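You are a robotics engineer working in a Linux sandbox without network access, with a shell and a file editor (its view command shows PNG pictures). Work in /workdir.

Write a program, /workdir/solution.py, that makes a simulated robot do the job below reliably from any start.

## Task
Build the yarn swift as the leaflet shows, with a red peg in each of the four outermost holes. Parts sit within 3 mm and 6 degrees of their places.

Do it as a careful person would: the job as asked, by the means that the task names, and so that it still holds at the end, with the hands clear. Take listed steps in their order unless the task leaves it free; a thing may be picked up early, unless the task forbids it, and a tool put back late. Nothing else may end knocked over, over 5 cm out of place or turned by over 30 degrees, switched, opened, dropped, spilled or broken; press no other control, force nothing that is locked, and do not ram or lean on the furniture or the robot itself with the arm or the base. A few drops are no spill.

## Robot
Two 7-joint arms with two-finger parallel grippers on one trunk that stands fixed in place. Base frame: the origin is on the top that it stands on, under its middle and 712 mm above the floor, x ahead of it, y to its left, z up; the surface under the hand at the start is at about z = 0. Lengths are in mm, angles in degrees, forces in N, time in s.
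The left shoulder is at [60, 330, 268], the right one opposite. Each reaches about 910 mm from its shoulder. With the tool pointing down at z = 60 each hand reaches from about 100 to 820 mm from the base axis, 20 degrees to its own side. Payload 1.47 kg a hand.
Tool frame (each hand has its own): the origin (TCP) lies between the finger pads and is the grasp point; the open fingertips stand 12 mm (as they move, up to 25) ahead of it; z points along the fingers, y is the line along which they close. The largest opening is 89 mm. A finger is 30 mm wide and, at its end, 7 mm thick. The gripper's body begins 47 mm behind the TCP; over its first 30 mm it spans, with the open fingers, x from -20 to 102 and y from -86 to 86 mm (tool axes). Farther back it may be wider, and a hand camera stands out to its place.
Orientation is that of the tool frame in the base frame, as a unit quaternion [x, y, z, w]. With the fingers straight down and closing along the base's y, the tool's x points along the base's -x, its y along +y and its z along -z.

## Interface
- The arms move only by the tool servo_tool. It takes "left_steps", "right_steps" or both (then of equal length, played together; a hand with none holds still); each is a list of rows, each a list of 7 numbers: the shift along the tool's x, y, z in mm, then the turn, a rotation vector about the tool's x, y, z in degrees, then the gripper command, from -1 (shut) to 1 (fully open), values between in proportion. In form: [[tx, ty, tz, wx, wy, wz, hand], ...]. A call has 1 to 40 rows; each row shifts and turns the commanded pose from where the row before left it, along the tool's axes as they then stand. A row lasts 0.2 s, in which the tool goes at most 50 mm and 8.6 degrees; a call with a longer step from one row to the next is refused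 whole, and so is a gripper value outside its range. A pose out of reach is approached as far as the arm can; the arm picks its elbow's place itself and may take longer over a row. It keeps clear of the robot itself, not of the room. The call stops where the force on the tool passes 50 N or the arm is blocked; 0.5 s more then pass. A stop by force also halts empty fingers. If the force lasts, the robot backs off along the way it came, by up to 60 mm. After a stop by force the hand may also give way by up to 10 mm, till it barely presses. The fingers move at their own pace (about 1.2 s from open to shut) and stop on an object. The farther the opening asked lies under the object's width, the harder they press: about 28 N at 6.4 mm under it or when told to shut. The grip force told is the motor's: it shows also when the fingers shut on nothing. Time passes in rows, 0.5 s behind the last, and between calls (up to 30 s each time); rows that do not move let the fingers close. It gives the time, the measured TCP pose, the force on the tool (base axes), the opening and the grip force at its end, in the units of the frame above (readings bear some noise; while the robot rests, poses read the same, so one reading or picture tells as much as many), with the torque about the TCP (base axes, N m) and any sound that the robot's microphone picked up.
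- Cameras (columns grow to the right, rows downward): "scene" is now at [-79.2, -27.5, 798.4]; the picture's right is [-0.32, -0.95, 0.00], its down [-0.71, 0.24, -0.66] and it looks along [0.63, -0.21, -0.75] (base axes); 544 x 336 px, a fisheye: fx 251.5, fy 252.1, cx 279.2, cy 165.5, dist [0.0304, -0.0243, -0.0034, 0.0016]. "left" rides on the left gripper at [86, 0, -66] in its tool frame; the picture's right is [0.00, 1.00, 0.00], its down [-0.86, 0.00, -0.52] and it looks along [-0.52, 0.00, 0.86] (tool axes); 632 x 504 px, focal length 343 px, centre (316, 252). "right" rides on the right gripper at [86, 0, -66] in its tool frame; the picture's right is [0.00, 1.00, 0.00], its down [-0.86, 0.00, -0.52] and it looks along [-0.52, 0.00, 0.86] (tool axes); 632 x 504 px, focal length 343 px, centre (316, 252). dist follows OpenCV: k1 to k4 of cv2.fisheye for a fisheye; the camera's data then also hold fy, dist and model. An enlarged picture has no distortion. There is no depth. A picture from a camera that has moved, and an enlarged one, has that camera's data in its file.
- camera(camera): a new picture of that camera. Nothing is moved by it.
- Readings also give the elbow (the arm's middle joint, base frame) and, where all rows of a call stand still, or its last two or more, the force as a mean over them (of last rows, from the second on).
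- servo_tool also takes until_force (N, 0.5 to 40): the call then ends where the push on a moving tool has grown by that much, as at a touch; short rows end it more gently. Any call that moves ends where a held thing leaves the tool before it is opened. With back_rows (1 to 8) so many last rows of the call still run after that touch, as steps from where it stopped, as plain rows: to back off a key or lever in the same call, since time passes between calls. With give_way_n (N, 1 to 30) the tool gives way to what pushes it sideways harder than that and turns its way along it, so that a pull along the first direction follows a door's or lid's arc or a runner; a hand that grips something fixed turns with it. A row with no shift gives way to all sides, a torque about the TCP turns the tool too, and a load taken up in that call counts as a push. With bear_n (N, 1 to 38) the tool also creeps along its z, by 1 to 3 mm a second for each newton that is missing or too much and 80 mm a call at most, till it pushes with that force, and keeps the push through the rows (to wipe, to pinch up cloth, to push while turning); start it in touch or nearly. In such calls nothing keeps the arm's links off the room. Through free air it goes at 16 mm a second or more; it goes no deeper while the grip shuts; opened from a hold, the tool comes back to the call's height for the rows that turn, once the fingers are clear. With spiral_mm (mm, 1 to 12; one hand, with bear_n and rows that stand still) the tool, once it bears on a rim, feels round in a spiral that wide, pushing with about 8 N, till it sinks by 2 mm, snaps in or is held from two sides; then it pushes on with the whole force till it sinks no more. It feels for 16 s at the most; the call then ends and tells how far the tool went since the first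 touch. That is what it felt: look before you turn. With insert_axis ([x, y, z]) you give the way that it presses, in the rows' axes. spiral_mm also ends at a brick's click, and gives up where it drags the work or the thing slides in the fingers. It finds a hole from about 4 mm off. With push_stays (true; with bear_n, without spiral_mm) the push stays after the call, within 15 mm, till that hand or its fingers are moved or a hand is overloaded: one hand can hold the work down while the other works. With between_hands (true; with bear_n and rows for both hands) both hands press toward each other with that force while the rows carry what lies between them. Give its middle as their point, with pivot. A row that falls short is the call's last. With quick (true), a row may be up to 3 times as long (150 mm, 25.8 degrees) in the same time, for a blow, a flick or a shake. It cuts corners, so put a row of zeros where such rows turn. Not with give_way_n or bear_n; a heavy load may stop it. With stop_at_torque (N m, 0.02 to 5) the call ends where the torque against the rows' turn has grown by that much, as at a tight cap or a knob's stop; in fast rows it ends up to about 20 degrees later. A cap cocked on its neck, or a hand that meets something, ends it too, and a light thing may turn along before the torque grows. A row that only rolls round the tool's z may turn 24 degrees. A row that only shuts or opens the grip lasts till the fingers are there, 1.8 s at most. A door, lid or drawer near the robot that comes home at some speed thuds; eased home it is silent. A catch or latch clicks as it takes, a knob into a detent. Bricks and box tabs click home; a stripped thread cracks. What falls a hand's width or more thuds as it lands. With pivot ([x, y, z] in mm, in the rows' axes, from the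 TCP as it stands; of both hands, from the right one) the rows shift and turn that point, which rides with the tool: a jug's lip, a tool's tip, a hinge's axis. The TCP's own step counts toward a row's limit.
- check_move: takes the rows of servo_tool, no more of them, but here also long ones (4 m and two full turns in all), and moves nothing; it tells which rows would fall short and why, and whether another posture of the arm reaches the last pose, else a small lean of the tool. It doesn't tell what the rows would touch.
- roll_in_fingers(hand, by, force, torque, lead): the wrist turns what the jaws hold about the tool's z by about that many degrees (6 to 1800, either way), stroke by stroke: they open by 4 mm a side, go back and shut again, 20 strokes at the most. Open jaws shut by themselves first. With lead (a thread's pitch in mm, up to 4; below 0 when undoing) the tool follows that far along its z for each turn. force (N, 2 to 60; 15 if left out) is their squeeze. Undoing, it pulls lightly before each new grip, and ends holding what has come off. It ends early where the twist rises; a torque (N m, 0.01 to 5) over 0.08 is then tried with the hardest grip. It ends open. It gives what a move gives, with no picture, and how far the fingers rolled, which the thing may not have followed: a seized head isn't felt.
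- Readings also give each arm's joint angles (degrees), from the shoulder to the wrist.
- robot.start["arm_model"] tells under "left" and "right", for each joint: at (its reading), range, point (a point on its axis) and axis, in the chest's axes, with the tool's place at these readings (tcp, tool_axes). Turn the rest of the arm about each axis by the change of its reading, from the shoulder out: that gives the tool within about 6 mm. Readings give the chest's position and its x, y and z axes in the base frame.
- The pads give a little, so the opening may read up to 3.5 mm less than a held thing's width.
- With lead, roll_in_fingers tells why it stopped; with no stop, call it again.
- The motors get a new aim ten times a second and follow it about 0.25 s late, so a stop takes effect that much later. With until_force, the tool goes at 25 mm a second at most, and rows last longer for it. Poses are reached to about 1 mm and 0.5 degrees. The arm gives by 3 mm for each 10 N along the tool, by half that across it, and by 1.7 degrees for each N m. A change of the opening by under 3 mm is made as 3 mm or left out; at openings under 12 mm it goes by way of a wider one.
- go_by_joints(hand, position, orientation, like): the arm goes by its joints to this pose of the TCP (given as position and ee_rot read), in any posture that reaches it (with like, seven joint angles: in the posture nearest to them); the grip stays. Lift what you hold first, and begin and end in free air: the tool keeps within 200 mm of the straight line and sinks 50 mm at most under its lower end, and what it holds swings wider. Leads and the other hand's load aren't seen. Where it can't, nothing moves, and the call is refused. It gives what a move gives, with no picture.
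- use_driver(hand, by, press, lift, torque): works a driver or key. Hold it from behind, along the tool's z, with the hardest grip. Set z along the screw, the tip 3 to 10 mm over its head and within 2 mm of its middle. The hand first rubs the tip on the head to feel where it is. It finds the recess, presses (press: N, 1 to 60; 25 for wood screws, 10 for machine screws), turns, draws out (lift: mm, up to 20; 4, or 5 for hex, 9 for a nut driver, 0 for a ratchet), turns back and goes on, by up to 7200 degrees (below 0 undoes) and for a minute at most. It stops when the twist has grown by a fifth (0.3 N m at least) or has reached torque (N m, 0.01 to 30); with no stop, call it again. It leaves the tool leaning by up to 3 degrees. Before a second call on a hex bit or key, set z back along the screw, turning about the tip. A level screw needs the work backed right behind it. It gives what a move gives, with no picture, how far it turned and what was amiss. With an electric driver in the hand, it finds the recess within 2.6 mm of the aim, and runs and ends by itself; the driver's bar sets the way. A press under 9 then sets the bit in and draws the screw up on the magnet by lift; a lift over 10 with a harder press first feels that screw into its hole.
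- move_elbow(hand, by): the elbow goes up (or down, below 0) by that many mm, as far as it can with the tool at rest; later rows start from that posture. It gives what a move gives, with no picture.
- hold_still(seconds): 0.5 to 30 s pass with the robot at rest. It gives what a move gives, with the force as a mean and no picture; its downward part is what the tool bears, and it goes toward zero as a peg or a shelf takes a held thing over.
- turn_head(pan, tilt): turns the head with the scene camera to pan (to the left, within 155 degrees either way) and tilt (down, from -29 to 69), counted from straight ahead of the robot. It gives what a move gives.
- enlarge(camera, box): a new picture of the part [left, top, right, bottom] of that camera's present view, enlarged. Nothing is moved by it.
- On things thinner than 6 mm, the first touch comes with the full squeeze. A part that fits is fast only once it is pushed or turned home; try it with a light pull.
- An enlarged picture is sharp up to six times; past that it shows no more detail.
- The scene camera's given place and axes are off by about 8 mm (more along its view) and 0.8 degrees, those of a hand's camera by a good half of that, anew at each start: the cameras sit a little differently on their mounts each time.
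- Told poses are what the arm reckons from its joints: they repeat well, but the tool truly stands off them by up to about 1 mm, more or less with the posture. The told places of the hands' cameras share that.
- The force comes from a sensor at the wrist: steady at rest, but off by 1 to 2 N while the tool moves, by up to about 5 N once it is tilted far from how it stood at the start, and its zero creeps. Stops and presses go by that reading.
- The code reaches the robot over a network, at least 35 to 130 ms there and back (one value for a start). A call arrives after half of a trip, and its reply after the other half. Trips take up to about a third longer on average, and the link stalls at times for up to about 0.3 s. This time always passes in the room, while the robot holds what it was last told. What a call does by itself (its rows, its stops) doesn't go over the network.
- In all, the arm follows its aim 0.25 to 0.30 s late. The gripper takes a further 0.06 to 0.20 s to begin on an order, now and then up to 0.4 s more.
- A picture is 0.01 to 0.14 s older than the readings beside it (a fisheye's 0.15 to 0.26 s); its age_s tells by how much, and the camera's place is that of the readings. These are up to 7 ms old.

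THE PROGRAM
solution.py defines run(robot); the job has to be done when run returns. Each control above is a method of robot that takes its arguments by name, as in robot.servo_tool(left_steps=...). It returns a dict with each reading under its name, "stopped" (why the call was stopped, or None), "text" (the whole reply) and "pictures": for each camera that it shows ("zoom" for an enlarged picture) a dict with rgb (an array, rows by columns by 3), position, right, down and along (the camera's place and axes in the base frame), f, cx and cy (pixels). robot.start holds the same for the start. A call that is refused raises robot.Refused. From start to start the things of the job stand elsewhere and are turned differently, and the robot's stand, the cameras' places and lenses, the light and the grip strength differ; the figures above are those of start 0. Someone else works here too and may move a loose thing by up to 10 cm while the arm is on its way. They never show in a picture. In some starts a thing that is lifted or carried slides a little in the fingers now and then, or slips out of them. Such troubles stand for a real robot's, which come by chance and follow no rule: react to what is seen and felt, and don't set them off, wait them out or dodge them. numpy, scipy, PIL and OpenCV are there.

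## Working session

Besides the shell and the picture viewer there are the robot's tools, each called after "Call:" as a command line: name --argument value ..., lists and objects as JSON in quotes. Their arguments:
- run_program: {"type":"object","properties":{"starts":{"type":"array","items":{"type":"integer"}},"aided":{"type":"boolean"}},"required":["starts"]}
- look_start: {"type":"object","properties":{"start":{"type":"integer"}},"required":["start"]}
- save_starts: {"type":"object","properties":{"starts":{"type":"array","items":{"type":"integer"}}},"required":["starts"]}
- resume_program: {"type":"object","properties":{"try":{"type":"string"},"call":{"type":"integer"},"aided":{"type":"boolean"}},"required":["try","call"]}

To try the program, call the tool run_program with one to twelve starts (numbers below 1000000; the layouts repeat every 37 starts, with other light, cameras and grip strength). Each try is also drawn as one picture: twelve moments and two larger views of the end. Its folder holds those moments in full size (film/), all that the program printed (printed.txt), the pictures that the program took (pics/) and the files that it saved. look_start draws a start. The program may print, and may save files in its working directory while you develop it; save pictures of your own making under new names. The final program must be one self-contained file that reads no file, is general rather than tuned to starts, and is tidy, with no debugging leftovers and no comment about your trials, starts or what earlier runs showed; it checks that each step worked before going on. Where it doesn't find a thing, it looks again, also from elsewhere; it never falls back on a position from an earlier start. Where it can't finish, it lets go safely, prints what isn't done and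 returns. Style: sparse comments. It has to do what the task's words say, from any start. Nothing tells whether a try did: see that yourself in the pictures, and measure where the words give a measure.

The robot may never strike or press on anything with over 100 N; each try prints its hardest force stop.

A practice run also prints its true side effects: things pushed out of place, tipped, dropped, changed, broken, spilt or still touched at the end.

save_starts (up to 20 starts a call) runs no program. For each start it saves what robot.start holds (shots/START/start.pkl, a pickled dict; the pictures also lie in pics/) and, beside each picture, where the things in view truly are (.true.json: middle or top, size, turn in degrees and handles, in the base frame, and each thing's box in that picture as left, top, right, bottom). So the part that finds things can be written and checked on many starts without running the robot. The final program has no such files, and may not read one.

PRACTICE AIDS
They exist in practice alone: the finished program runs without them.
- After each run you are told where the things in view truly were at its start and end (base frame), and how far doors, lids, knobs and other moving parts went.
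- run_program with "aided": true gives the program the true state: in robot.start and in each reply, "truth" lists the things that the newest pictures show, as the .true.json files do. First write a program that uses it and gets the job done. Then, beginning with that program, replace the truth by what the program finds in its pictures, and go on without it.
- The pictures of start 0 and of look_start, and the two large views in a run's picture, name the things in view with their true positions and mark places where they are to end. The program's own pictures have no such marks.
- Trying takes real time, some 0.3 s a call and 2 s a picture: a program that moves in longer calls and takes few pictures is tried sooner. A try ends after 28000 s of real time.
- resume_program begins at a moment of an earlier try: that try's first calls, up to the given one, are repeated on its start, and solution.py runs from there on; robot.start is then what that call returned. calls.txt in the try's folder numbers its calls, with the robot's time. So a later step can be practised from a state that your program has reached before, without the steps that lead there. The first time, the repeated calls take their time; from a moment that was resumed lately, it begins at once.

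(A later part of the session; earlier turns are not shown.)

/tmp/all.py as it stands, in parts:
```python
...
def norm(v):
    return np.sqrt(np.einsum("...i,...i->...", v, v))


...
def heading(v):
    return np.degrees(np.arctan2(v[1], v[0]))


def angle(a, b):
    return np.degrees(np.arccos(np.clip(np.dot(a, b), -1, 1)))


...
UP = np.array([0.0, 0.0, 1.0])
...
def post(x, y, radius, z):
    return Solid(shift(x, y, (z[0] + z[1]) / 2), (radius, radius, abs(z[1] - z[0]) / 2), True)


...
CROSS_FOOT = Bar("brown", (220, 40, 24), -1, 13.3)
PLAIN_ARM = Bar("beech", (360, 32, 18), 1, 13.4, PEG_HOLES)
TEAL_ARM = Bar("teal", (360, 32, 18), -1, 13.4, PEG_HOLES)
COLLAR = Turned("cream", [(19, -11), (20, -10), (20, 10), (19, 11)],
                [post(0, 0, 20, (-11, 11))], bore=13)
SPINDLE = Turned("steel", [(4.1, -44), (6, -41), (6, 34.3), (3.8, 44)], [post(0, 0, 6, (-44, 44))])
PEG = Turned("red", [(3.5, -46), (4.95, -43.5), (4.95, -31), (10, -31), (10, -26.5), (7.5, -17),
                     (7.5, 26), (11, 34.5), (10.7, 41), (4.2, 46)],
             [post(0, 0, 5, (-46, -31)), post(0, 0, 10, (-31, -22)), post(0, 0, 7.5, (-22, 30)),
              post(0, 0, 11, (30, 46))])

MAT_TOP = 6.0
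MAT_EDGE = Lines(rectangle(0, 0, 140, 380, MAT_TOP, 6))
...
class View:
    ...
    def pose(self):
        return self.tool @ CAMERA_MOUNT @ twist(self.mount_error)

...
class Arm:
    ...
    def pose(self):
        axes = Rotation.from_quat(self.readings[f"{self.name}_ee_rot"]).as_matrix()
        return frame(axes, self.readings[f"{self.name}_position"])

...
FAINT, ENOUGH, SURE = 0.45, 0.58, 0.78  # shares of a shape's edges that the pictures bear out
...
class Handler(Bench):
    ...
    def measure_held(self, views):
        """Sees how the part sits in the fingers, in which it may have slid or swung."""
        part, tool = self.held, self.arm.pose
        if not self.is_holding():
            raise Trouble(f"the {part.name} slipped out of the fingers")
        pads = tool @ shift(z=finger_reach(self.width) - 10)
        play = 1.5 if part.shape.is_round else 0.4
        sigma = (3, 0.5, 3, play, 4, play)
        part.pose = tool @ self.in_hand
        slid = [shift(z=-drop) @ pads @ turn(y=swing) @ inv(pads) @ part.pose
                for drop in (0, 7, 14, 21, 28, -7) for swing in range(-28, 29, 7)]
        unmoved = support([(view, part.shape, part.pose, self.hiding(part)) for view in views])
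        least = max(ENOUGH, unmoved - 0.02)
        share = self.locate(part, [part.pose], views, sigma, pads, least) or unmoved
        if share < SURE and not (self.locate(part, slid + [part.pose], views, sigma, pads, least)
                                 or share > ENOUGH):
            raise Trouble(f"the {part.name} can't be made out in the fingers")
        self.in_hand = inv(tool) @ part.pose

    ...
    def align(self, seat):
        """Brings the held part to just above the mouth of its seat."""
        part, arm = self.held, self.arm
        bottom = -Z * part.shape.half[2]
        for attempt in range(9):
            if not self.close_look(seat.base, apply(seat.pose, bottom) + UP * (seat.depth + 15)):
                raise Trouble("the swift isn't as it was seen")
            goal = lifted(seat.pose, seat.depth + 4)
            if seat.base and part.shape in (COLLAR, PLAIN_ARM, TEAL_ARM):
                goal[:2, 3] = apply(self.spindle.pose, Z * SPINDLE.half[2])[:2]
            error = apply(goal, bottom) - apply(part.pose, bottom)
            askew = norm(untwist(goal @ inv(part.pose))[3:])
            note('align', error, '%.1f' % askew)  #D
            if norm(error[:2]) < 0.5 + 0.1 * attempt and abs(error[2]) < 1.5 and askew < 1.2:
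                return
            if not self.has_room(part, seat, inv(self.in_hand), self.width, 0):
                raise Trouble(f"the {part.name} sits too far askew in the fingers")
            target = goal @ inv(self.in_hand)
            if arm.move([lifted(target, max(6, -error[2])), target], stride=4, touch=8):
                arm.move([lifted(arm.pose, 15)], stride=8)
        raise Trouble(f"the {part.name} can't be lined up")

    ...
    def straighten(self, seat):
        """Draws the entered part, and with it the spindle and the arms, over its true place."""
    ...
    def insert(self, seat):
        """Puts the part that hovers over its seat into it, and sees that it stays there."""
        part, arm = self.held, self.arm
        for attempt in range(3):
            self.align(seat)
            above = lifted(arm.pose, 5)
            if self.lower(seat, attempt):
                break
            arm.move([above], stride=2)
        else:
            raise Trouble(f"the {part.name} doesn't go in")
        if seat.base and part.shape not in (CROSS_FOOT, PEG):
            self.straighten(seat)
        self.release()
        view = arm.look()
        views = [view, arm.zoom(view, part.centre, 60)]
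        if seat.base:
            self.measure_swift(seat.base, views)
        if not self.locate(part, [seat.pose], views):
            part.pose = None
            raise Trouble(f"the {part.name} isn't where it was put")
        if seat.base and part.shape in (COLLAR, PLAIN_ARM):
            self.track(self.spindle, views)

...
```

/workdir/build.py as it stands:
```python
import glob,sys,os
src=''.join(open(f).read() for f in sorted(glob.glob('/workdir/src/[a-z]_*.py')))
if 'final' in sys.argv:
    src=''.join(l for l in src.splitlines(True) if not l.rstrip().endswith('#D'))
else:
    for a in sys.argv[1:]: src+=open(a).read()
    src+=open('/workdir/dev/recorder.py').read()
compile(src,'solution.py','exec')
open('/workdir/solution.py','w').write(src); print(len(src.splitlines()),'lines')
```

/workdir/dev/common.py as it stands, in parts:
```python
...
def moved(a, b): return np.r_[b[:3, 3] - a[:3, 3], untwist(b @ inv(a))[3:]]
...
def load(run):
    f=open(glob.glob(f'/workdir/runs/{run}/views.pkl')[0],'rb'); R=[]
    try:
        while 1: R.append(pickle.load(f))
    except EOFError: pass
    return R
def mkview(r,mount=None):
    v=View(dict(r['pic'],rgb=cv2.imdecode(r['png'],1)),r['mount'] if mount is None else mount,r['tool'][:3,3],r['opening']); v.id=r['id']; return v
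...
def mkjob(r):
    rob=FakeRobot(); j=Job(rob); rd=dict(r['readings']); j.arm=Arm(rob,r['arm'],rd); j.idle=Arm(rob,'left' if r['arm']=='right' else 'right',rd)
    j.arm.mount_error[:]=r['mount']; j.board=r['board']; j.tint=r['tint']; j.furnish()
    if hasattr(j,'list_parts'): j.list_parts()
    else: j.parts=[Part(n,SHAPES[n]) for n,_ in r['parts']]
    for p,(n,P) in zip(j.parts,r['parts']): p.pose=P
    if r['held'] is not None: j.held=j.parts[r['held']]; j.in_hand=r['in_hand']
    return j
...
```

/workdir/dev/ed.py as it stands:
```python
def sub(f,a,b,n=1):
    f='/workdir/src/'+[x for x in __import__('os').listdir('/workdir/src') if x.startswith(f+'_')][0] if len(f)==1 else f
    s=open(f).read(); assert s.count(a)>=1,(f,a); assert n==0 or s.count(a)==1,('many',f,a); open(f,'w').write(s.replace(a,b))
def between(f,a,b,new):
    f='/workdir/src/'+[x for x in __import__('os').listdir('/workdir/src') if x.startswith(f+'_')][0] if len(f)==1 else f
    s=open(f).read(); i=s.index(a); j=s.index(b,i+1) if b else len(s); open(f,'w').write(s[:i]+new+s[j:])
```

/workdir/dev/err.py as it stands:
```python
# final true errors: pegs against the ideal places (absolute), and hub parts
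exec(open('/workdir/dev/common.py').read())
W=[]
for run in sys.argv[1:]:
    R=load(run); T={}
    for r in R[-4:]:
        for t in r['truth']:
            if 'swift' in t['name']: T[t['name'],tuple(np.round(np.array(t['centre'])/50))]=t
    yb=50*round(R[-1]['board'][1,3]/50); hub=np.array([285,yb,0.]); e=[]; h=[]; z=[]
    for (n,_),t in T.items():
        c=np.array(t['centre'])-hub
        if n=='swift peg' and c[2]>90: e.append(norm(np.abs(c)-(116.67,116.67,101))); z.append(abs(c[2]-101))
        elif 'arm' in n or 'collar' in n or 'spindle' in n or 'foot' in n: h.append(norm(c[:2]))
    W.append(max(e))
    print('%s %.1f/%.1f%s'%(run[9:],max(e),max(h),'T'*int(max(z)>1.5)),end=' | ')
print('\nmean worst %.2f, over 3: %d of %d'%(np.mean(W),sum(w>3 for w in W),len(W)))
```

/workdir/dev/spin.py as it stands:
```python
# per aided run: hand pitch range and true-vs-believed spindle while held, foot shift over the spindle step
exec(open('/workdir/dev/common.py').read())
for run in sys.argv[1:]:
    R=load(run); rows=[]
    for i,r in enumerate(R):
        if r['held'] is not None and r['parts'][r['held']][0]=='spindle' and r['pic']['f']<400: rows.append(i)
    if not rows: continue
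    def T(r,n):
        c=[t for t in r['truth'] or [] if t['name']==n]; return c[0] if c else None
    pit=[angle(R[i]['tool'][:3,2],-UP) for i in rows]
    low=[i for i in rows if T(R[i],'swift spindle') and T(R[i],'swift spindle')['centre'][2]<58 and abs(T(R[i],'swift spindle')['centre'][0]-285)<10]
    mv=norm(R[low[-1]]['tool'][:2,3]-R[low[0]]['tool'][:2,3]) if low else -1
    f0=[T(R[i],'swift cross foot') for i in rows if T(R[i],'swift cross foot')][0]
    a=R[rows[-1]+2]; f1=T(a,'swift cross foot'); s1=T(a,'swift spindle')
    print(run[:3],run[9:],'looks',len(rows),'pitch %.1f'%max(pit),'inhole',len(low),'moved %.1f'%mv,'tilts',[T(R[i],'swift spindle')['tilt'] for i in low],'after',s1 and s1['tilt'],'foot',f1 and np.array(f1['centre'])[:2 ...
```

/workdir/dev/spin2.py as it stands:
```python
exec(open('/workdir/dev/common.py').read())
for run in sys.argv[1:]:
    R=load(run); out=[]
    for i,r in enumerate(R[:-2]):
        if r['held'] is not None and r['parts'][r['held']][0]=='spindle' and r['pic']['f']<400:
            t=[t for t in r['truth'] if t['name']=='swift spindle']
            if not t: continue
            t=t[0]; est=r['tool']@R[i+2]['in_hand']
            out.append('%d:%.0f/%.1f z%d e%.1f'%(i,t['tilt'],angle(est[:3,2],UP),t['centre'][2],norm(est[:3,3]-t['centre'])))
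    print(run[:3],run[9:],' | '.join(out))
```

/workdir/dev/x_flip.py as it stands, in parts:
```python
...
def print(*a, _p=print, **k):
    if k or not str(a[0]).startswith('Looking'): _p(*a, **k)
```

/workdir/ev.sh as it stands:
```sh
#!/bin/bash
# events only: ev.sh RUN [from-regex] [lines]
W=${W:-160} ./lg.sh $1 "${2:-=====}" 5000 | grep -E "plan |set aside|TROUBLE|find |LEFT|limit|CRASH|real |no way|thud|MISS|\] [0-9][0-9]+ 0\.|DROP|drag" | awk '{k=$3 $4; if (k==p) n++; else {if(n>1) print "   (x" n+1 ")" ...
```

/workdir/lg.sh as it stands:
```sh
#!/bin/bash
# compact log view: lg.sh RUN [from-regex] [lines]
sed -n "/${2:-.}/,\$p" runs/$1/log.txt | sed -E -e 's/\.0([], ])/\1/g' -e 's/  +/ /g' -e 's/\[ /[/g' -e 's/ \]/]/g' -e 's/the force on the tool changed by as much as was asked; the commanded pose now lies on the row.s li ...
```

```bash
cd /workdir && rm -rf src_bak10_check && diff -r src src_bak10 && python - <<'E'
exec(open('dev/ed.py').read())
sub('g',"""        least = max(ENOUGH, unmoved - 0.02)
""","""        # The spindle mirrors what is near it, so only a clearly better fit means that it moved.
        least = max(ENOUGH, unmoved + (0.07 if part.shape is SPINDLE else -0.02))
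""")
sub('g',"        if seat.base and part.shape not in (CROSS_FOOT, PEG):\n            self.straighten(seat)","        if seat.base and part.shape in THREADED:\n            self.straighten(seat)")
sub('g',"part.shape in (COLLAR, PLAIN_ARM, TEAL_ARM):\n                goal","part.shape in THREADED:\n                goal")
sub('b',"""              post(0, 0, 11, (30, 46))])
""","""              post(0, 0, 11, (30, 46))])
THREADED = (COLLAR, PLAIN_ARM, TEAL_ARM)  # these go over the spindle
""")
E
diff -r src src_bak10; cat > dev/spin4.py <<'E'
# chain measure_held over the recorded looks at the held spindle
exec(open('/workdir/dev/common.py').read())
def note(*a): pass
run=sys.argv[1]
R=load(run); cur=None
for i,r in enumerate(R[:-2]):
    held=r['held'] is not None and r['parts'][r['held']][0]=='spindle'
    if not held: cur=None
    if held and r['pic']['f']<400 and R[i+1]['pic']['f']>400:
        t=[t for t in r['truth'] if t['name']=='swift spindle']
        if not t: continue
        t=t[0]; j=mkjob(r); p=j.held; views=[mkview(r),mkview(R[i+1])]; j.width=r['opening']
        new=cur is None
        if not new: j.in_hand=cur
        try: j.measure_held(views); ok=1
        except Trouble: ok=0
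        cur=j.in_hand; was=r['tool']@R[i+2]['in_hand']
        print(run[:3],run[9:],i,'new' if new else 'old',int(t['centre'][2]),ok,'%.1f %.1f'%(norm(was[:3,3]-t['centre']),norm(p.centre-t['centre'])),'%.1f %.1f'%(abs(angle(was[:3,2],UP)-t['tilt']),abs(angle(p.pose[:3,2],UP)-t['tilt'])))
E
export OMP_NUM_THREADS=1 OPENBLAS_NUM_THREADS=1; ls runs | grep -E '^(035|036|037|040|043|045|048|054|055)_' | while read r; do [ -f runs/$r/views.pkl ] && echo $r; done | timeout 570 xargs -P 2 -n 1 python dev/spin4.py > /tmp/spin4.txt 2>/tmp/spin4.err; wc -l /tmp/spin4.txt; tail -3 /tmp/spin4.err
python - <<'E'
import numpy as np
L=[l.split() for l in open('/tmp/spin4.txt')]
for name,sel in (('pick',lambda l:l[3]=='new'),('hover',lambda l:l[3]=='old' and 95<int(l[4])<115),('mouth',lambda l:l[3]=='old' and 70<int(l[4])<90),('in',lambda l:l[3]=='old' and 50<int(l[4])<60)):
    A=np.array([[float(x) for x in l[5:]] for l in L if sel(l)])
    print(name,len(A),'trouble',int((A[:,0]==0).sum()))
    for k,n in enumerate(('e_was','e_now','a_was','a_now'),1): print('   ',n,np.round(np.percentile(A[:,k],[50,90,97,100]),2))
for l in L:
    if float(l[7])>2.2 or float(l[9])>2.5: print(*l)
E
```

```text
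diff -r src/b_shapes.py src_bak10/b_shapes.py
158d157
< THREADED = (COLLAR, PLAIN_ARM, TEAL_ARM)  # these go over the spindle
diff -r src/g_handle.py src_bak10/g_handle.py
205,206c205
<         # The spindle mirrors what is near it, so only a clearly better fit means that it moved.
<         least = max(ENOUGH, unmoved + (0.07 if part.shape is SPINDLE else -0.02))
---
>         least = max(ENOUGH, unmoved - 0.02)
251c250
<             if seat.base and part.shape in THREADED:
---
>             if seat.base and part.shape in (COLLAR, PLAIN_ARM, TEAL_ARM):
404c403
<         if seat.base and part.shape in THREADED:
---
>         if seat.base and part.shape not in (CROSS_FOOT, PEG):
408 /tmp/spin4.txt
pick 92 trouble 0
    e_was [ 0.9   1.3   1.73 13.3 ]
    e_now [ 0.8   1.4   1.78 11.9 ]
    a_was [ 0.3  0.6  0.8 16.7]
    a_now [ 0.3   0.7   0.93 13.  ]
hover 83 trouble 0
    e_was [0.8  1.4  1.55 1.9 ]
    e_now [0.7  1.2  1.65 2.5 ]
    a_was [0.3  0.6  0.75 1.  ]
    a_now [0.3  0.7  0.85 1.2 ]
mouth 119 trouble 0
    e_was [1.   2.22 3.14 4.6 ]
    e_now [0.7  1.3  2.05 3.3 ]
    a_was [0.4 0.9 1.3 6.1]
    a_now [0.4 0.8 0.9 1.8]
in 109 trouble 0
    e_was [1.3  2.8  3.38 5.5 ]
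    e_now [0.8 1.7 2.1 3.5]
    a_was [1.1 2.3 2.6 7.4]
    a_now [0.4  0.9  1.91 2.8 ]
035 36 27 old 103 1 1.1 2.5 0.6 0.6
036 42 79 new 42 1 12.0 11.9 13.0 13.0
037 41 33 old 78 1 2.7 2.7 1.3 1.3
037 41 35 old 80 1 3.3 3.3 1.8 1.8
037 41 37 old 54 1 3.5 3.5 2.1 2.1
037 50 43 old 54 1 1.5 1.4 2.6 2.6
048 87 27 old 103 1 1.9 2.3 1.0 1.2
048 87 29 old 79 1 2.0 2.4 0.8 0.9
054 47 31 old 54 1 1.3 2.5 1.3 2.8
055 107 51 old 54 1 2.9 2.7 2.4 2.2
```

```bash
cd /workdir && cp -r src src_bak11 && python build.py && df -h /workdir | tail -1
```

```text
2039 lines
/dev/vda        252G   30G   52G  37% /
```

Call:
run_program --starts '[113,60,107,83]' --aided true

```text
start 113: the program ran to its end; ended at 642 s after 462 calls; force stops 0; side effects: none; picture: runs/057_start113/film.png
truly, at the start (base frame, mm): swift cross foot middle [328.0, -50.0, 18.0], turned 87.0 degrees; swift collar middle [357.0, -307.0, 17.0], turned 37.0 degrees; plain swift arm middle [150.0, -155.0, 15.0], turned -90.0 degrees; teal swift arm middle [171.0, -499.0, 15.0], turned 177.0 degrees; swift peg middle [255.0, -580.0, 53.0], turned -90.0 degrees; swift peg middle [255.0, -665.0, 53.0], turned -90.0 degrees; swift peg middle [345.0, -580.0, 53.0], turned -90.0 degrees; swift peg middle [345.0, -665.0, 53.0], turned -90.0 degrees; felt pen middle [612.0, -124.0, 298.0], turned 56.0 degrees; felt pen middle [629.0, -113.0, 295.0], turned -165.0 degrees; jute pouch middle [635.0, -93.0, 310.0], turned -90.0 degrees; sealed crayon case middle [625.0, 137.0, 422.0], turned -90.0 degrees; twine roll middle [624.0, -333.0, 322.0], turned -90.0 degrees; twine roll middle [624.0, -333.0, 246.0], turned -90.0 degrees; yarn swift leaflet middle [510.0, -350.0, 133.0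], turned -90.0 degrees; twine roll middle [624.0, -397.0, 322.0], turned -90.0 degrees
truly, at the end (base frame, mm): swift cross foot middle [286.0, -351.0, 18.0], turned 0.0 degrees; swift spindle middle [285.0, -351.0, 54.0], turned -147.0 degrees; swift collar middle [285.0, -351.0, 41.0], turned 7.0 degrees; plain swift arm middle [286.0, -351.0, 61.0], turned 134.0 degrees; teal swift arm middle [285.0, -351.0, 61.0], turned -136.0 degrees; swift peg middle [403.0, -236.0, 101.0], turned -15.0 degrees; swift peg middle [401.0, -469.0, 101.0], turned -45.0 degrees; swift peg middle [167.0, -466.0, 101.0], turned -106.0 degrees; swift peg middle [170.0, -234.0, 101.0], turned -11.0 degrees; coloured pencil middle [610.0, -701.0, 308.0], turned -133.0 degrees; coloured pencil middle [610.0, -720.0, 308.0], turned -146.0 degrees; coloured pencil middle [617.0, -670.0, 307.0], turned 117.0 degrees; coloured pencil middle [616.0, -728.0, 307.0], turned -155.0 degrees; paper towel roll middle [590.0, 433.0, 302.0], turned 90.0 degrees; jute pouch middle [635.0, -692.0, 310.0], turned -90.0 degrees; coloured pencil middle [654.0, -683.0, 310.0], turned -10.0 degrees
truly, parts that move: left socket flap turns from 0 (shut) to 95 (open) degrees: -0 at the start, -0 to -0 on the way, -0 at the end
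Looking again: the cross foot isn't where it was seen
Looking again: stopped in row 8 (right hand): the held thing left the tool; the commanded pose is now the measured one
The yarn swift is built.

start 60: the program ran to its end; ended at 476 s after 350 calls; force stops 0; side effects: none; picture: runs/057_start60/film.png
truly, at the start (base frame, mm): swift cross foot middle [369.0, -6.0, 18.0], turned 114.0 degrees; swift collar middle [293.0, -170.0, 17.0], turned -19.0 degrees; plain swift arm middle [150.0, -155.0, 15.0], turned -90.0 degrees; teal swift arm middle [141.0, -616.0, 15.0], turned -96.0 degrees; swift peg middle [255.0, -580.0, 53.0], turned -90.0 degrees; swift peg middle [255.0, -665.0, 53.0], turned -90.0 degrees; swift peg middle [345.0, -580.0, 53.0], turned -90.0 degrees; swift peg middle [345.0, -665.0, 53.0], turned -90.0 degrees; felt pen middle [612.0, -95.0, 302.0], turned 50.0 degrees; felt pen middle [612.0, -124.0, 298.0], turned 56.0 degrees; felt pen middle [629.0, -113.0, 295.0], turned -165.0 degrees; jute pouch middle [635.0, -93.0, 310.0], turned -90.0 degrees; sealed crayon case middle [625.0, 136.0, 422.0], turned -90.0 degrees; twine roll middle [623.0, -333.0, 322.0], turned -90.0 degrees; twine roll middle [623.0, -333.0, 246.0], turned -90.0 degrees; twine roll middle [623.0, -397.0, 322.0], turned -90.0 degrees
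truly, at the end (base frame, mm): swift cross foot middle [284.0, -350.0, 18.0], turned 0.0 degrees; swift spindle middle [284.0, -349.0, 54.0], turned -149.0 degrees; swift collar middle [284.0, -350.0, 41.0], turned -63.0 degrees; plain swift arm middle [285.0, -350.0, 61.0], turned 135.0 degrees; teal swift arm middle [285.0, -349.0, 61.0], turned 45.0 degrees; swift peg middle [169.0, -465.0, 103.0], turned -91.0 degrees; swift peg middle [401.0, -467.0, 101.0], turned -44.0 degrees; swift peg middle [402.0, -232.0, 99.0], turned -29.0 degrees; swift peg middle [169.0, -233.0, 101.0], turned -12.0 degrees; coloured pencil middle [610.0, -701.0, 308.0], turned -133.0 degrees; coloured pencil middle [617.0, -671.0, 307.0], turned 117.0 degrees; coloured pencil middle [616.0, -728.0, 307.0], turned -155.0 degrees; paper towel roll middle [590.0, 433.0, 302.0], turned 90.0 degrees; coloured pencil middle [623.0, -714.0, 305.0], turned 143.0 degrees; jute pouch middle [635.0, -692.0, 310.0], turned -90.0 degrees; coloured pencil middle [654.0, -683.0, 310.0], turned -10.0 degrees
truly, parts that move: left socket flap turns from 0 (shut) to 95 (open) degrees: -0 at the start, -0 to -0 on the way, -0 at the end
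The yarn swift is built.

start 107: the program ran to its end; ended at 592 s after 417 calls; force stops 0; side effects: none; picture: runs/057_start107/film.png
truly, at the start (base frame, mm): swift cross foot middle [337.0, -48.0, 18.0], turned -79.0 degrees; swift collar middle [224.0, -179.0, 17.0], turned 41.0 degrees; plain swift arm middle [150.0, -155.0, 15.0], turned -90.0 degrees; teal swift arm middle [150.0, -545.0, 15.0], turned -90.0 degrees; swift peg middle [255.0, -580.0, 53.0], turned -90.0 degrees; swift peg middle [255.0, -665.0, 53.0], turned -90.0 degrees; swift peg middle [345.0, -580.0, 53.0], turned -90.0 degrees; swift peg middle [345.0, -665.0, 53.0], turned -90.0 degrees; jute pouch middle [635.0, -93.0, 310.0], turned -90.0 degrees; sealed crayon case middle [625.0, 137.0, 422.0], turned -90.0 degrees; twine roll middle [624.0, -333.0, 322.0], turned -90.0 degrees; twine roll middle [624.0, -333.0, 246.0], turned -90.0 degrees; yarn swift leaflet middle [510.0, -350.0, 133.0], turned -90.0 degrees; twine roll middle [624.0, -397.0, 322.0], turned -90.0 degrees; big clear tub middle [624.0, -397.0, 296.0], turned -90.0 degrees; big tub lid middle [624.0, -397.0, 394.0], turned -90.0 degrees
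truly, at the end (base frame, mm): swift cross foot middle [286.0, -350.0, 18.0], turned 179.0 degrees; swift spindle middle [287.0, -350.0, 54.0], turned -150.0 degrees; swift collar middle [286.0, -350.0, 41.0], turned -24.0 degrees; plain swift arm middle [287.0, -350.0, 61.0], turned 134.0 degrees; teal swift arm middle [287.0, -350.0, 61.0], turned 44.0 degrees; swift peg middle [169.0, -464.0, 103.0], turned -98.0 degrees; swift peg middle [402.0, -469.0, 101.0], turned -45.0 degrees; swift peg middle [407.0, -235.0, 99.0], turned -35.0 degrees; swift peg middle [172.0, -232.0, 101.0], turned 9.0 degrees; coloured pencil middle [610.0, -701.0, 308.0], turned -133.0 degrees; coloured pencil middle [617.0, -670.0, 307.0], turned 117.0 degrees; coloured pencil middle [616.0, -728.0, 307.0], turned -155.0 degrees; paper towel roll middle [590.0, 433.0, 302.0], turned 90.0 degrees; coloured pencil middle [623.0, -714.0, 305.0], turned 143.0 degrees; jute pouch middle [635.0, -692.0, 310.0], turned -90.0 degrees; coloured pencil middle [654.0, -683.0, 310.0], turned -10.0 degrees
truly, parts that move: left socket flap turns from 0 (shut) to 95 (open) degrees: -0 at the start, -0 to -0 on the way, -0 at the end
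Looking again: stopped in row 14 (right hand): the held thing left the tool; the commanded pose is now the measured one
The yarn swift is built.

start 83: the program ran to its end; ended at 617 s after 448 calls; force stops 0; side effects: none; picture: runs/057_start83/film.png
truly, at the start (base frame, mm): swift cross foot middle [377.0, -281.0, 18.0], turned -91.0 degrees; swift spindle middle [255.0, -50.0, 50.0], turned -90.0 degrees; swift collar middle [244.0, -180.0, 17.0], turned -84.0 degrees; plain swift arm middle [150.0, -155.0, 15.0], turned -90.0 degrees; teal swift arm middle [138.0, -644.0, 15.0], turned 73.0 degrees; swift peg middle [255.0, -580.0, 53.0], turned -90.0 degrees; swift peg middle [255.0, -665.0, 53.0], turned -90.0 degrees; swift peg middle [345.0, -580.0, 53.0], turned -90.0 degrees; swift peg middle [345.0, -665.0, 53.0], turned -90.0 degrees; felt pen middle [613.0, -64.0, 298.0], turned -100.0 degrees; felt pen middle [612.0, -80.0, 302.0], turned -99.0 degrees; felt pen middle [612.0, -95.0, 302.0], turned 50.0 degrees; felt pen middle [625.0, -99.0, 298.0], turned -103.0 degrees; felt pen middle [612.0, -124.0, 298.0], turned 56.0 degrees; jute pouch middle [635.0, -93.0, 310.0], turned -90.0 degrees; felt pen middle [629.0, -113.0, 295.0], turned -165.0 degrees
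truly, at the end (base frame, mm): swift cross foot middle [285.0, -350.0, 18.0], turned 180.0 degrees; swift spindle middle [285.0, -350.0, 54.0], turned -147.0 degrees; swift collar middle [284.0, -350.0, 41.0], turned -134.0 degrees; plain swift arm middle [285.0, -350.0, 61.0], turned 135.0 degrees; teal swift arm middle [285.0, -350.0, 61.0], turned -135.0 degrees; swift peg middle [401.0, -234.0, 101.0], turned -54.0 degrees; swift peg middle [401.0, -468.0, 101.0], turned -45.0 degrees; swift peg middle [169.0, -233.0, 101.0], turned 0.0 degrees; coloured pencil middle [610.0, -701.0, 308.0], turned -133.0 degrees; coloured pencil middle [617.0, -671.0, 307.0], turned 117.0 degrees; paper towel roll middle [590.0, 433.0, 302.0], turned 90.0 degrees; coloured pencil middle [616.0, -728.0, 307.0], turned -155.0 degrees; coloured pencil middle [623.0, -714.0, 305.0], turned 143.0 degrees; jute pouch middle [635.0, -692.0, 310.0], turned -90.0 degrees; coloured pencil middle [654.0, -683.0, 310.0], turned -10.0 degrees; felt pen middle [611.0, -882.0, 305.0], turned -52.0 degrees
truly, parts that move: left socket flap turns from 0 (shut) to 95 (open) degrees: -0 at the start, -0 to -0 on the way, -0 at the end
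The yarn swift is built.
```

```bash
cd /workdir && python dev/spin.py 057_start113 057_start60 057_start107 057_start83 && python dev/spin2.py 057_start113 057_start60 057_start107 057_start83 && python dev/err.py 057_start113 057_start60 057_start107 057_start83 055_start107; cat dev/tr.py; python dev/tr.py 057_start107 'cross foot' | head -30; ./ev.sh 057_start107
```

```text
057 113 looks 4 pitch 0.6 inhole 1 moved 0.0 tilts [1] after 0 foot [ 1. -1.]
057 60 looks 5 pitch 0.5 inhole 1 moved 0.0 tilts [0] after 0 foot [0. 0.]
057 107 looks 5 pitch 0.6 inhole 1 moved 0.0 tilts [0] after 0 foot [0. 0.]
057 83 looks 5 pitch 0.6 inhole 1 moved 0.0 tilts [0] after 0 foot [0. 0.]
057 113 71:0/0.6 z100 e0.9 | 73:0/0.9 z103 e1.4 | 75:0/0.5 z79 e1.2 | 77:1/5.1 z54 e2.6
057 60 27:0/0.2 z100 e1.1 | 29:0/0.1 z103 e1.1 | 31:1/0.3 z76 e1.2 | 33:0/0.2 z77 e1.1 | 35:0/0.2 z54 e1.1
057 107 37:0/0.5 z100 e0.5 | 39:1/0.2 z103 e0.6 | 41:1/0.5 z78 e0.7 | 43:0/0.3 z77 e0.5 | 45:0/0.3 z54 e0.5
057 83 25:0/0.7 z101 e0.7 | 27:1/0.5 z104 e0.6 | 29:1/0.4 z77 e1.0 | 31:0/0.4 z78 e0.8 | 33:0/0.4 z54 e1.0
113 3.0/1.4 | 60 2.7/1.4T | 107 5.9/2.0T | 83 1.5/1.0 | 107 3.9/1.0 | 
mean worst 3.40, over 3: 2 of 5
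# tr.py RUN name : when a thing's true pose changed
exec(open('/workdir/dev/common.py').read())
last=None
for r in load(sys.argv[1]):
    c=[(t['centre'],t.get('yaw'),t.get('tilt')) for t in r['truth'] or [] if sys.argv[2] in t['name']]
    if c and c!=last: print(r['id'],'t%.0f'%r['readings']['t'],c,r['tool'][:3,3].round(), 'prev',lid if last else ''); last=c
    if c: lid=r['id']
0 t18 [([337.0, -48.0, 18.0], -79.0, 0)] [ 387. -686.  331.] prev 
23 t117 [([337.0, -48.0, 48.0], -79.0, 0)] [328.  -6.  63.] prev 22
25 t122 [([285.0, -351.0, 70.0], -180.0, 2)] [ 328. -350.   88.] prev 24
27 t126 [([284.0, -350.0, 46.0], -180.0, 0)] [ 328. -350.   62.] prev 26
29 t130 [([285.0, -350.0, 18.0], 180.0, 0)] [ 328. -350.   34.] prev 28
79 t274 [([286.0, -350.0, 18.0], 179.0, 0)] [ 176. -101.   64.] prev 78
[53 95] plan cross foot 1.3 0 24 [0. 0. 30.] [50.4 420.6 32.6 50.4 0.2 -0.] [-4.3 268.5 32.7 4.4 -0. -0.] z 108
[82 135] plan spindle 0 0 24 [0.1 -0. 50.] [55.3 340.8 82.9 4.8 0.3 0.1] [-5.1 224.8 87. 5.3 -0. -0.] z 133
[99 157] MISS spindle [39 40] 1 0.91 [-0.4 -0. -0.5 -0.2 -0.5 0.] T [283 -350 103] -150.0/1 e[-0.7 -0.1 0.1]
[102 160] MISS spindle [41 42] 1 0.85 [-0.5 -0.1 -0.6 -0.2 -0.7 -0.] T [284 -350 78] -150.0/1 e[-0.1 0.1 -0.1]
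   (x4)
[114 171] plan collar 0 0 24 [0. 0. 30.] [42.6 222. 34.8 8.3 1.6 0.6] [-5.1 225.2 58. 5.3 -0. -0.] z 65
[129 192] .servo_tool r14 LEFT THE TOOL [333.9 -311.1 138.3] [-0.4 0 0.4] 4.8
[129 192] TROUBLE r14 LEFT THE TOOL 
[145 211] MISS collar [55 56 57 58] 1 0.10 [-3.6 -0.6 0.8 -0.1 0. 0.] T [355 -282 17] -10.0/0 e[-135. 102.6 31.1]
[145 211] MISS collar [55 56 57 58] 1 0.14 [0.4 0. -1.3 0. 0. -0.] T [355 -282 17] -10.0/0 e[-69.9 -68.7 23.6]
[145 211] find collar 4 0.92 T [355 -282 17] -10.0/0 e[-0.6 -0.1 1.2]
[146 211] plan collar 0.1 0 24 [0. 0. 30.] [9.3 297.9 35.1 -57.6 0. -0.5] [-5.3 225.4 58.7 -54.4 -0. 0.] z 110
[159 232] MISS collar [63 64] 1 0.80 [-0.1 -0.2 -0.1 0.2 0.4 0.] T [354 -282 46] -11.0/0 e[0.4 -0.6 1.2]
[178 255] plan plain arm 1.3 0 24 [26. 15. 30.] [67.6 232. 32.2 22.5 0.8 0.5] [-10.7 256.4 79.2 -34.1 -0. 0.] z 282
[191 274] MISS plain arm [79 80] 1 0.92 [-0.1 -0. -0.1 0.1 -0.2 -0.2] T [176 -140 45] -90.0/0 e[0.1 -0.2 0.4]
[204 295] MISS plain arm [87 88] 1 0.85 [-0.1 -0. 0.1 0.1 0.1 0.1] T [287 -350 61] 134.0/0 e[-0.4 0.1 0.3]
[210 300] plan teal arm 1.3 0 24 [-13. -7.5 30.] [-70.2 270. 34.8 -19.5 -0.8 -0.] [1.6 254.6 79.4 42.6 -0. -0.] z 285
[240 343] plan peg 1.9 0 24 [-0. 0.2 45.] [-52.1 317.1 86.7 7.1 -2.3 14.3] [-50.9 173.3 136.2 5.3 -1.4 14.9] z 132
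[278 396] plan peg 0 0 24 [0.1 0.1 45.] [-41.3 378.8 86.5 26.4 -0.5 0.1] [15.5 358. 132. 28.6 0. 0.] z 206
[320 454] MISS peg [143 144] 1 0.94 [-1.1 -0.9 -1.4 -0.6 0.7 -0.] T [406 -234 99] -34.0/0 e[-1.6 -0.6 -1.7]
[326 460] plan peg 0 0 24 [0. 0.2 45.] [-59.9 387.7 86.6 -15.1 -0.3 -0.5] [-22.1 368.9 133.9 -8.6 0. 0.] z 132
[363 516] plan peg 1.9 0 24 [0.1 0. 45.] [-49.7 439.6 86.2 4.7 -1.6 15.3] [41.7 147.4 133.7 2.8 -0.7 15.] z 206
[376 530] MISS peg [169 170] 1 0.92 [-0.7 0.6 -0.4 -0.5 -0.6 -0.1] T [345 -665 98] -90.0/0 e[-0.2 0.7 0.]
[390 562] MISS peg [177 178] 1 0.88 [-0.5 -0.4 -0.8 0.2 -0.2 0.] T [172 -231 110] 8.0/1 e[-1.3 -1.2 -1.3]
[417 591] real 656 cpu 58 pictures 189
```

```bash
cd /workdir && cat > dev/brd.py <<'E'
# when did the believed feet / true foot move
exec(open('/workdir/dev/common.py').read())
R=load(sys.argv[1]); a,b=int(sys.argv[2]),int(sys.argv[3])
for r in R[a:b]:
    if r['pic']['f']>400: continue
    P=dict(r['parts'][::-1]); f=P['bottom foot']
    T={t['name']:t for t in r['truth']}
    pegs=[t['centre'][:2] for t in r['truth'] if t['name']=='swift peg']
    pl=T.get('plain swift arm')
    print(r['id'],'t%.0f'%r['readings']['t'],'tool',r['tool'][:3,3].round(1),'F',r['readings'][r['arm']+'_contact_force'],'foot',f[:2,3].round(1),'%.2f'%heading(f[:,0]),pegs[:2],pl and (pl['centre'],pl['yaw']))
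E
python dev/brd.py 057_start107 66 104; ./lg.sh 057_start107 "plan plain arm" 16
```

```text
67 t239 tool [ 284.9 -350.5  130.5] F [0.0, 0.4, 0.1] foot [ 284.7 -350.3] 90.16 [] ([150.0, -155.0, 15.0], -90.0)
69 t248 tool [ 286.1 -351.    59.1] F [-0.2, 0.2, 1.1] foot [ 284.4 -350.1] 90.18 [] ([150.0, -155.0, 15.0], -90.0)
71 t250 tool [ 284.6 -349.8   59. ] F [-0.2, 0.4, 0.5] foot [ 284.6 -350. ] 90.26 [] ([150.0, -155.0, 15.0], -90.0)
73 t253 tool [ 284.3 -349.6  119.1] F [0.2, 0.0, 0.4] foot [ 284.4 -349.7] 90.28 [] ([150.0, -155.0, 15.0], -90.0)
75 t264 tool [ 150.5 -116.5  112.8] F [0.2, 0.1, 0.3] foot [ 284.5 -350. ] 90.20 [] ([150.0, -155.0, 15.0], -90.0)
77 t267 tool [ 150.  -114.6   73.7] F [0.0, 0.2, 0.5] foot [ 284.5 -350. ] 90.20 [] ([150.0, -155.0, 15.0], -90.0)
79 t274 tool [ 176.1 -101.    63.6] F [0.0, -0.1, -1.1] foot [ 284.5 -350. ] 90.20 [] ([176.0, -140.0, 45.0], -90.0)
81 t283 tool [ 311.4 -377.9  155.8] F [0.4, 0.1, -1.3] foot [ 284.5 -350. ] 90.20 [] ([284.0, -350.0, 137.0], 135.0)
83 t286 tool [ 313.5 -376.8  128.8] F [-0.3, 0.3, -0.6] foot [ 285.6 -349.2] 90.08 [] ([286.0, -349.0, 111.0], 135.0)
85 t293 tool [ 313.8 -376.7   78.9] F [-1.1, 0.0, 3.0] foot [ 285.6 -349.2] 90.08 [] ([286.0, -349.0, 61.0], 135.0)
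87 t295 tool [ 314.1 -377.8   79.1] F [-0.1, 0.6, 1.0] foot [ 286.7 -349.9] 89.18 [] ([287.0, -350.0, 61.0], 134.0)
89 t298 tool [ 313.3 -377.9  137.9] F [-0.3, 0.0, 0.4] foot [ 286.7 -349.7] 89.12 [] ([287.0, -350.0, 61.0], 134.0)
91 t306 tool [ 152.9 -584.   116. ] F [-0.1, -0.6, 0.5] foot [ 286.6 -350.2] 89.10 [[255.0, -580.0], [255.0, -665.0]] ([287.0, -350.0, 61.0], 134.0)
93 t309 tool [ 151.  -584.4   74.2] F [0.1, 0.4, 0.7] foot [ 286.6 -350.2] 89.10 [[255.0, -580.0]] ([287.0, -350.0, 61.0], 134.0)
95 t316 tool [ 136.9 -592.1   63.1] F [0.0, 0.8, -2.4] foot [ 286.6 -350.2] 89.10 [[255.0, -580.0]] ([287.0, -350.0, 61.0], 134.0)
97 t327 tool [ 316.3 -322.   159.6] F [0.2, 0.2, -0.7] foot [ 286.6 -350.2] 89.10 [[255.0, -580.0], [255.0, -665.0]] ([287.0, -350.0, 61.0], 134.0)
99 t330 tool [ 319.6 -317.3  131.6] F [-0.1, 0.1, -1.0] foot [ 286.6 -350.2] 89.10 [[255.0, -580.0], [255.0, -665.0]] ([287.0, -350.0, 61.0], 134.0)
101 t337 tool [ 319.3 -317.7   81.3] F [0.6, 0.4, 1.8] foot [ 286.6 -350.2] 89.10 [[255.0, -580.0], [255.0, -665.0]] ([287.0, -350.0, 61.0], 134.0)
103 t341 tool [ 319.3 -317.5  140.1] F [-0.1, 0.2, 0.4] foot [ 286.9 -350.6] 89.07 [[255.0, -580.0], [255.0, -665.0]] ([287.0, -350.0, 61.0], 134.0)
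[178 255] plan plain arm 1.3 0 24 [26. 15. 30.] [67.6 232. 32.2 22.5 0.8 0.5] [-10.7 256.4 79.2 -34.1 -0. 0.] z 282
[183 264] locate plain arm [75 76] 1 0.96 [1.4 -0. 1.6 0. -0.4 -0.] T [150 -155 15] -90.0/0 e[-0.2 0.4 0.8]
[186 267] locate plain arm [75 76 77 78] 1 0.93 [0. -0.1 -0.4 -0. -0.4 0.] T [150 -155 15] -90.0/0 e[-0.2 0.3 0.5]
[186 267] locate plain arm [76 78] 2 0.91 [0. -0.3 -0.3 -0.1 -0.1 -0.] T [150 -155 15] -90.0/0 e[-0.2 0. 0.2]
[188 272] shut 32 32 [0.3 0.1 0.1 0.4 0. 0.1]
[191 274] MISS plain arm [79 80] 1 0.92 [-0.1 -0. -0.1 0.1 -0.2 -0.2] T [176 -140 45] -90.0/0 e[0.1 -0.2 0.4]
[195 283] locate plain arm [81 82] 1 0.95 [-0.1 -0. -0.1 0. -0.2 -0.1] T [284 -350 137] 135.0/0 e[-0.4 -0.5 0.3]
[195 283] swift bottom foot 2 0.61 [1.1 0.9 -0.1 0. 0. -0.1] T [286 -350 18] -90.0/0 e[-0.4 0.8 0.]
[195 283] align [1.9 1. -26.3] 0.4
[198 286] locate plain arm [83 84] 1 0.90 [-0. -0.1 -0.1 -0.1 -0.2 0.1] T [286 -349 111] 135.0/0 e[-0.4 -0.4 -0.5]
[198 286] swift bottom foot 2 0.57 [1.2 -0.3 -0.1 0. 0. -0.5] T [286 -350 18] -90.0/0 e[0.7 0.5 -0.1]
[198 286] align [-0. -0.1 0.5] 0.1
[201 293] locate plain arm [85 86] 1 0.85 [0. 0. 0.2 0.1 0.1 -0.] T [286 -349 61] 135.0/0 e[-0.2 -0.2 -0.]
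[201 293] swift bottom foot 2 0.77 [1.1 -0.7 -0.6 0. 0. -0.9] T [286 -350 18] -90.0/0 e[0.7 0.1 -0.6]
[201 293] lowered False [0.3 -0.1 1.1] [-1.1 -0.1 0.6 -0.1 0.3 0.9]
[201 293] straighten [0.8 -0.7 0.] -0.91
```

```bash
cd /workdir && sed -n '/def way_out/,/def jitter/p' src/g_handle.py && sed -n '/def furnish/,/def routes/p' src/f_bench.py && sed -n '/^def is_clear/,/^class/p' src/e_arm.py && sed -n '/def plan/,/def take/p' src/g_handle.py && grep -h "plan plain arm\|plan teal arm" runs/0{40,48,55,57}_*/log.txt | sed -E 's/^\[[0-9 ]+\] plan (plain|teal) arm [^[]*(\[[^]]*\]).*/\1 \2/' | sed -E 's/ +/ /g' | sort | uniq -c | sort -rn
```

```text
    def way_out(self, part, pick, width):
        """Shifts that free a part: upward, and aside first if anything is over it."""
        body, load = part.shape.body, self.load(part, inv(part.pose) @ pick, width, 0)
        things, fixed = self.things(part), self.fixtures + self.keep_out
        rise = 25 + next((z for z in range(5, 120, 5)
                          if is_clear([lifted(part.pose, z)], body, things + self.ground, 2)), 5)
        if self.is_mounted(part):
            out = shift(*part.pose[:3, 2] * part.pose[2, 2] * 15)
            return [out, lifted(out, rise - 15)]
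        up = column(lifted(pick, 10), 150)
        if is_clear(up, load, fixed, 5) and is_clear(up, load, things, -1.5):
            return [shift(z=rise)]
        for margin, distance, slope, direction in itertools.product(
                (1, -2), (15, 30, 60, 100), (0, 0.6), range(0, 360, 30)):
            aside = apply(turn(z=direction), (1, 0, slope)) * distance
            slide = [shift(*aside * t + 4 * UP) @ pick for t in np.linspace(0.3, 1, 6)]
            if (is_clear(slide, load, things + fixed, margin)
                    and is_clear(column(lifted(slide[-1], 10), 150), load, things + fixed, 5)
                    and np.isfinite(self.arm.strain(slide[-1]))):
                return [shift(z=4), shift(*aside + 4 * UP), shift(*aside + rise * UP)]
        return None

    def jitter(self):
    def furnish(self):
        """The things that stay put: table and mat, stands, leaflet, walls, the robot itself."""
        def on_board(solids):
            return [solid.moved(self.board) for solid in solids]

        self.ground = [box((-1500, 1500), (-1500, 1500), (-200, 0))]
        self.ground += on_board([box((-140, 140), (-380, 380), (-100, MAT_TOP))])
        self.stands = [Seat(PEG, None, self.board @ at, 15) for at in PEG_STANDS]
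        self.stands.append(Seat(SPINDLE, None, self.board @ SPINDLE_STAND, 22))
        self.blocks = on_board(
            [Solid(shift(*stand[:2, 3], 14), (12, 12, 8)) for stand in PEG_STANDS] +
            [Solid(shift(*SPINDLE_STAND[:2, 3], 17), (13, 13, 11))] +
            [box((-6, 46), (s * 98, s * 117), (6, 16)) for s in (-1, 1)])
        self.fixtures = on_board([Solid(shift(145) @ turn(y=28) @ shift(8, 0, 152), (8, 213, 152))])
        self.fixtures += [post(-15, 0, 50, (0, 90)), post(-25, 0, 50, (90, 800))]
        self.keep_out = on_board([box((270, 600), (-1500, 1500), (170, 900)),
                                  box((370, 600), (-1500, 1500), (0, 900)),
                                  box((240, 600), (-212, 212), (0, 120)),
                                  box((-600, 600), (890, 1200), (0, 900))])
        self.keep_out.append(post(-10, 0, 61, (0, 95)))
        for x, y, _ in (self.arm.base, self.idle.base):
            self.fixtures += [post(x, y, 63, (0, 12)), post(x, y, 47, (0, 330)),
                              box((x - 150, x), (y - 35, y + 35), (0, 80))]
            self.keep_out += [post(x, y, 69, (0, 330)),
                              box((x - 150, x + 80), (y - 35, y + 35), (34, 90))]
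        if self.idle.pose[2, 3] < 400:
            self.keep_out.append(box((-300, 105), (-90, 90), (-500, 15)).moved(self.idle.pose))

    def things(self, *but):
        return self.blocks + [s for part in self.parts if part not in but for s in part.solids]

    def hiding(self, *but):
        return self.things(*but) + self.fixtures + self.helping

    def obstacles(self, *but):
        return self.things(*but) + self.fixtures + self.keep_out

    def routes(self, start, end, points, solids, floor=0.0):
def is_clear(poses, points, solids, margin):
    """Whether the points keep their margin (one, or one for each pose) from the solids."""
    if len(poses) * len(points) > 5000 and not is_clear(poses, points[::11], solids, margin):
        return False
    cloud = apply(np.array(poses), points)
    margin = np.broadcast_to(margin, len(poses))[:, None]
    low, high = cloud.min(1) - margin, cloud.max(1) + margin
    for solid in solids:
        centre, extent = solid.pose[:3, 3], np.abs(solid.pose[:3, :3]) @ solid.half
        near = ((low < centre + extent) & (high > centre - extent)).all(1)
        if near.any() and (solid.distance(cloud[near]) < margin[near]).any():
            return False
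    return True


class Arm:
    def plan(self, part, seats):
        """A grip and a seat such that the arm can take the part and put it there."""
        arm, picks, options = self.arm, list(self.picks(part, part.pose)), []
        for n, (cost, pick, _, _) in enumerate(picks):
            grip, spin = inv(part.pose) @ pick, arm.to_polar(pick)[3]
            for put_cost, seat in self.puts(grip, seats):
                spinning = abs(arm.to_polar(seat.pose @ grip)[3] - spin) / 150
                options.append((cost + put_cost + spinning, n, seat))
        failures = np.zeros(len(picks))
        for _, n, seat in sorted(options, key=lambda option: option[0]):
            _, pick, width, spare = picks[n]
            grip = inv(part.pose) @ pick
            if failures[n] >= 4 or not self.has_room(part, seat, grip, width):
                continue
            way_out = self.way_out(part, pick, width)
            approach = way_out and next(self.free_routes(backed(pick, 80), width + spare), None)
            carry = approach and next(self.routes(
                way_out[-1] @ pick, lifted(seat.pose @ grip, seat.depth + HOVER),
                self.load(part, grip, width), self.obstacles(part)), None)
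            if carry and arm.can_follow(approach, [pick], carry, [seat.pose @ grip]):
                note('plan', part.name, '%.1f' % picks[n][0], failures.sum(), spare, way_out[-1][:3, 3], arm.to_polar(pick), arm.to_polar(seat.pose @ grip), 'z %.0f' % carry[0][2, 3])  #D
                return Plan(grip, width, spare, way_out, seat)
            failures[n] += 1 if approach and arm.can_follow(approach, [pick]) else 4
            if np.count_nonzero(failures) > 30:
                break
        note('no plan', part.name, len(picks), len(options), failures.sum())  #D
        return None

    def take(self, part, plan):
     36 teal [ 0. 0. 30.]
     25 plain [ 0. 0. 30.]
     10 teal [-13. -7.5 30. ]
      9 plain [26. 15. 30.]
      8 plain [15. 26. 30.]
      4 [207 243] no plan teal arm 108 0 0.0
      4 [181 220] no plan teal arm 108 0 0.0
      3 [144 203] no plan plain arm 210 0 0.0
      2 teal [15. 0. 30.]
      2 teal [ 15. -26. 30.]
      1 plain [ 0. 100. 30.]
      1 [207 243] no plan teal arm 108 105 31.0
      1 [181 220] no plan teal arm 108 105 31.0
```

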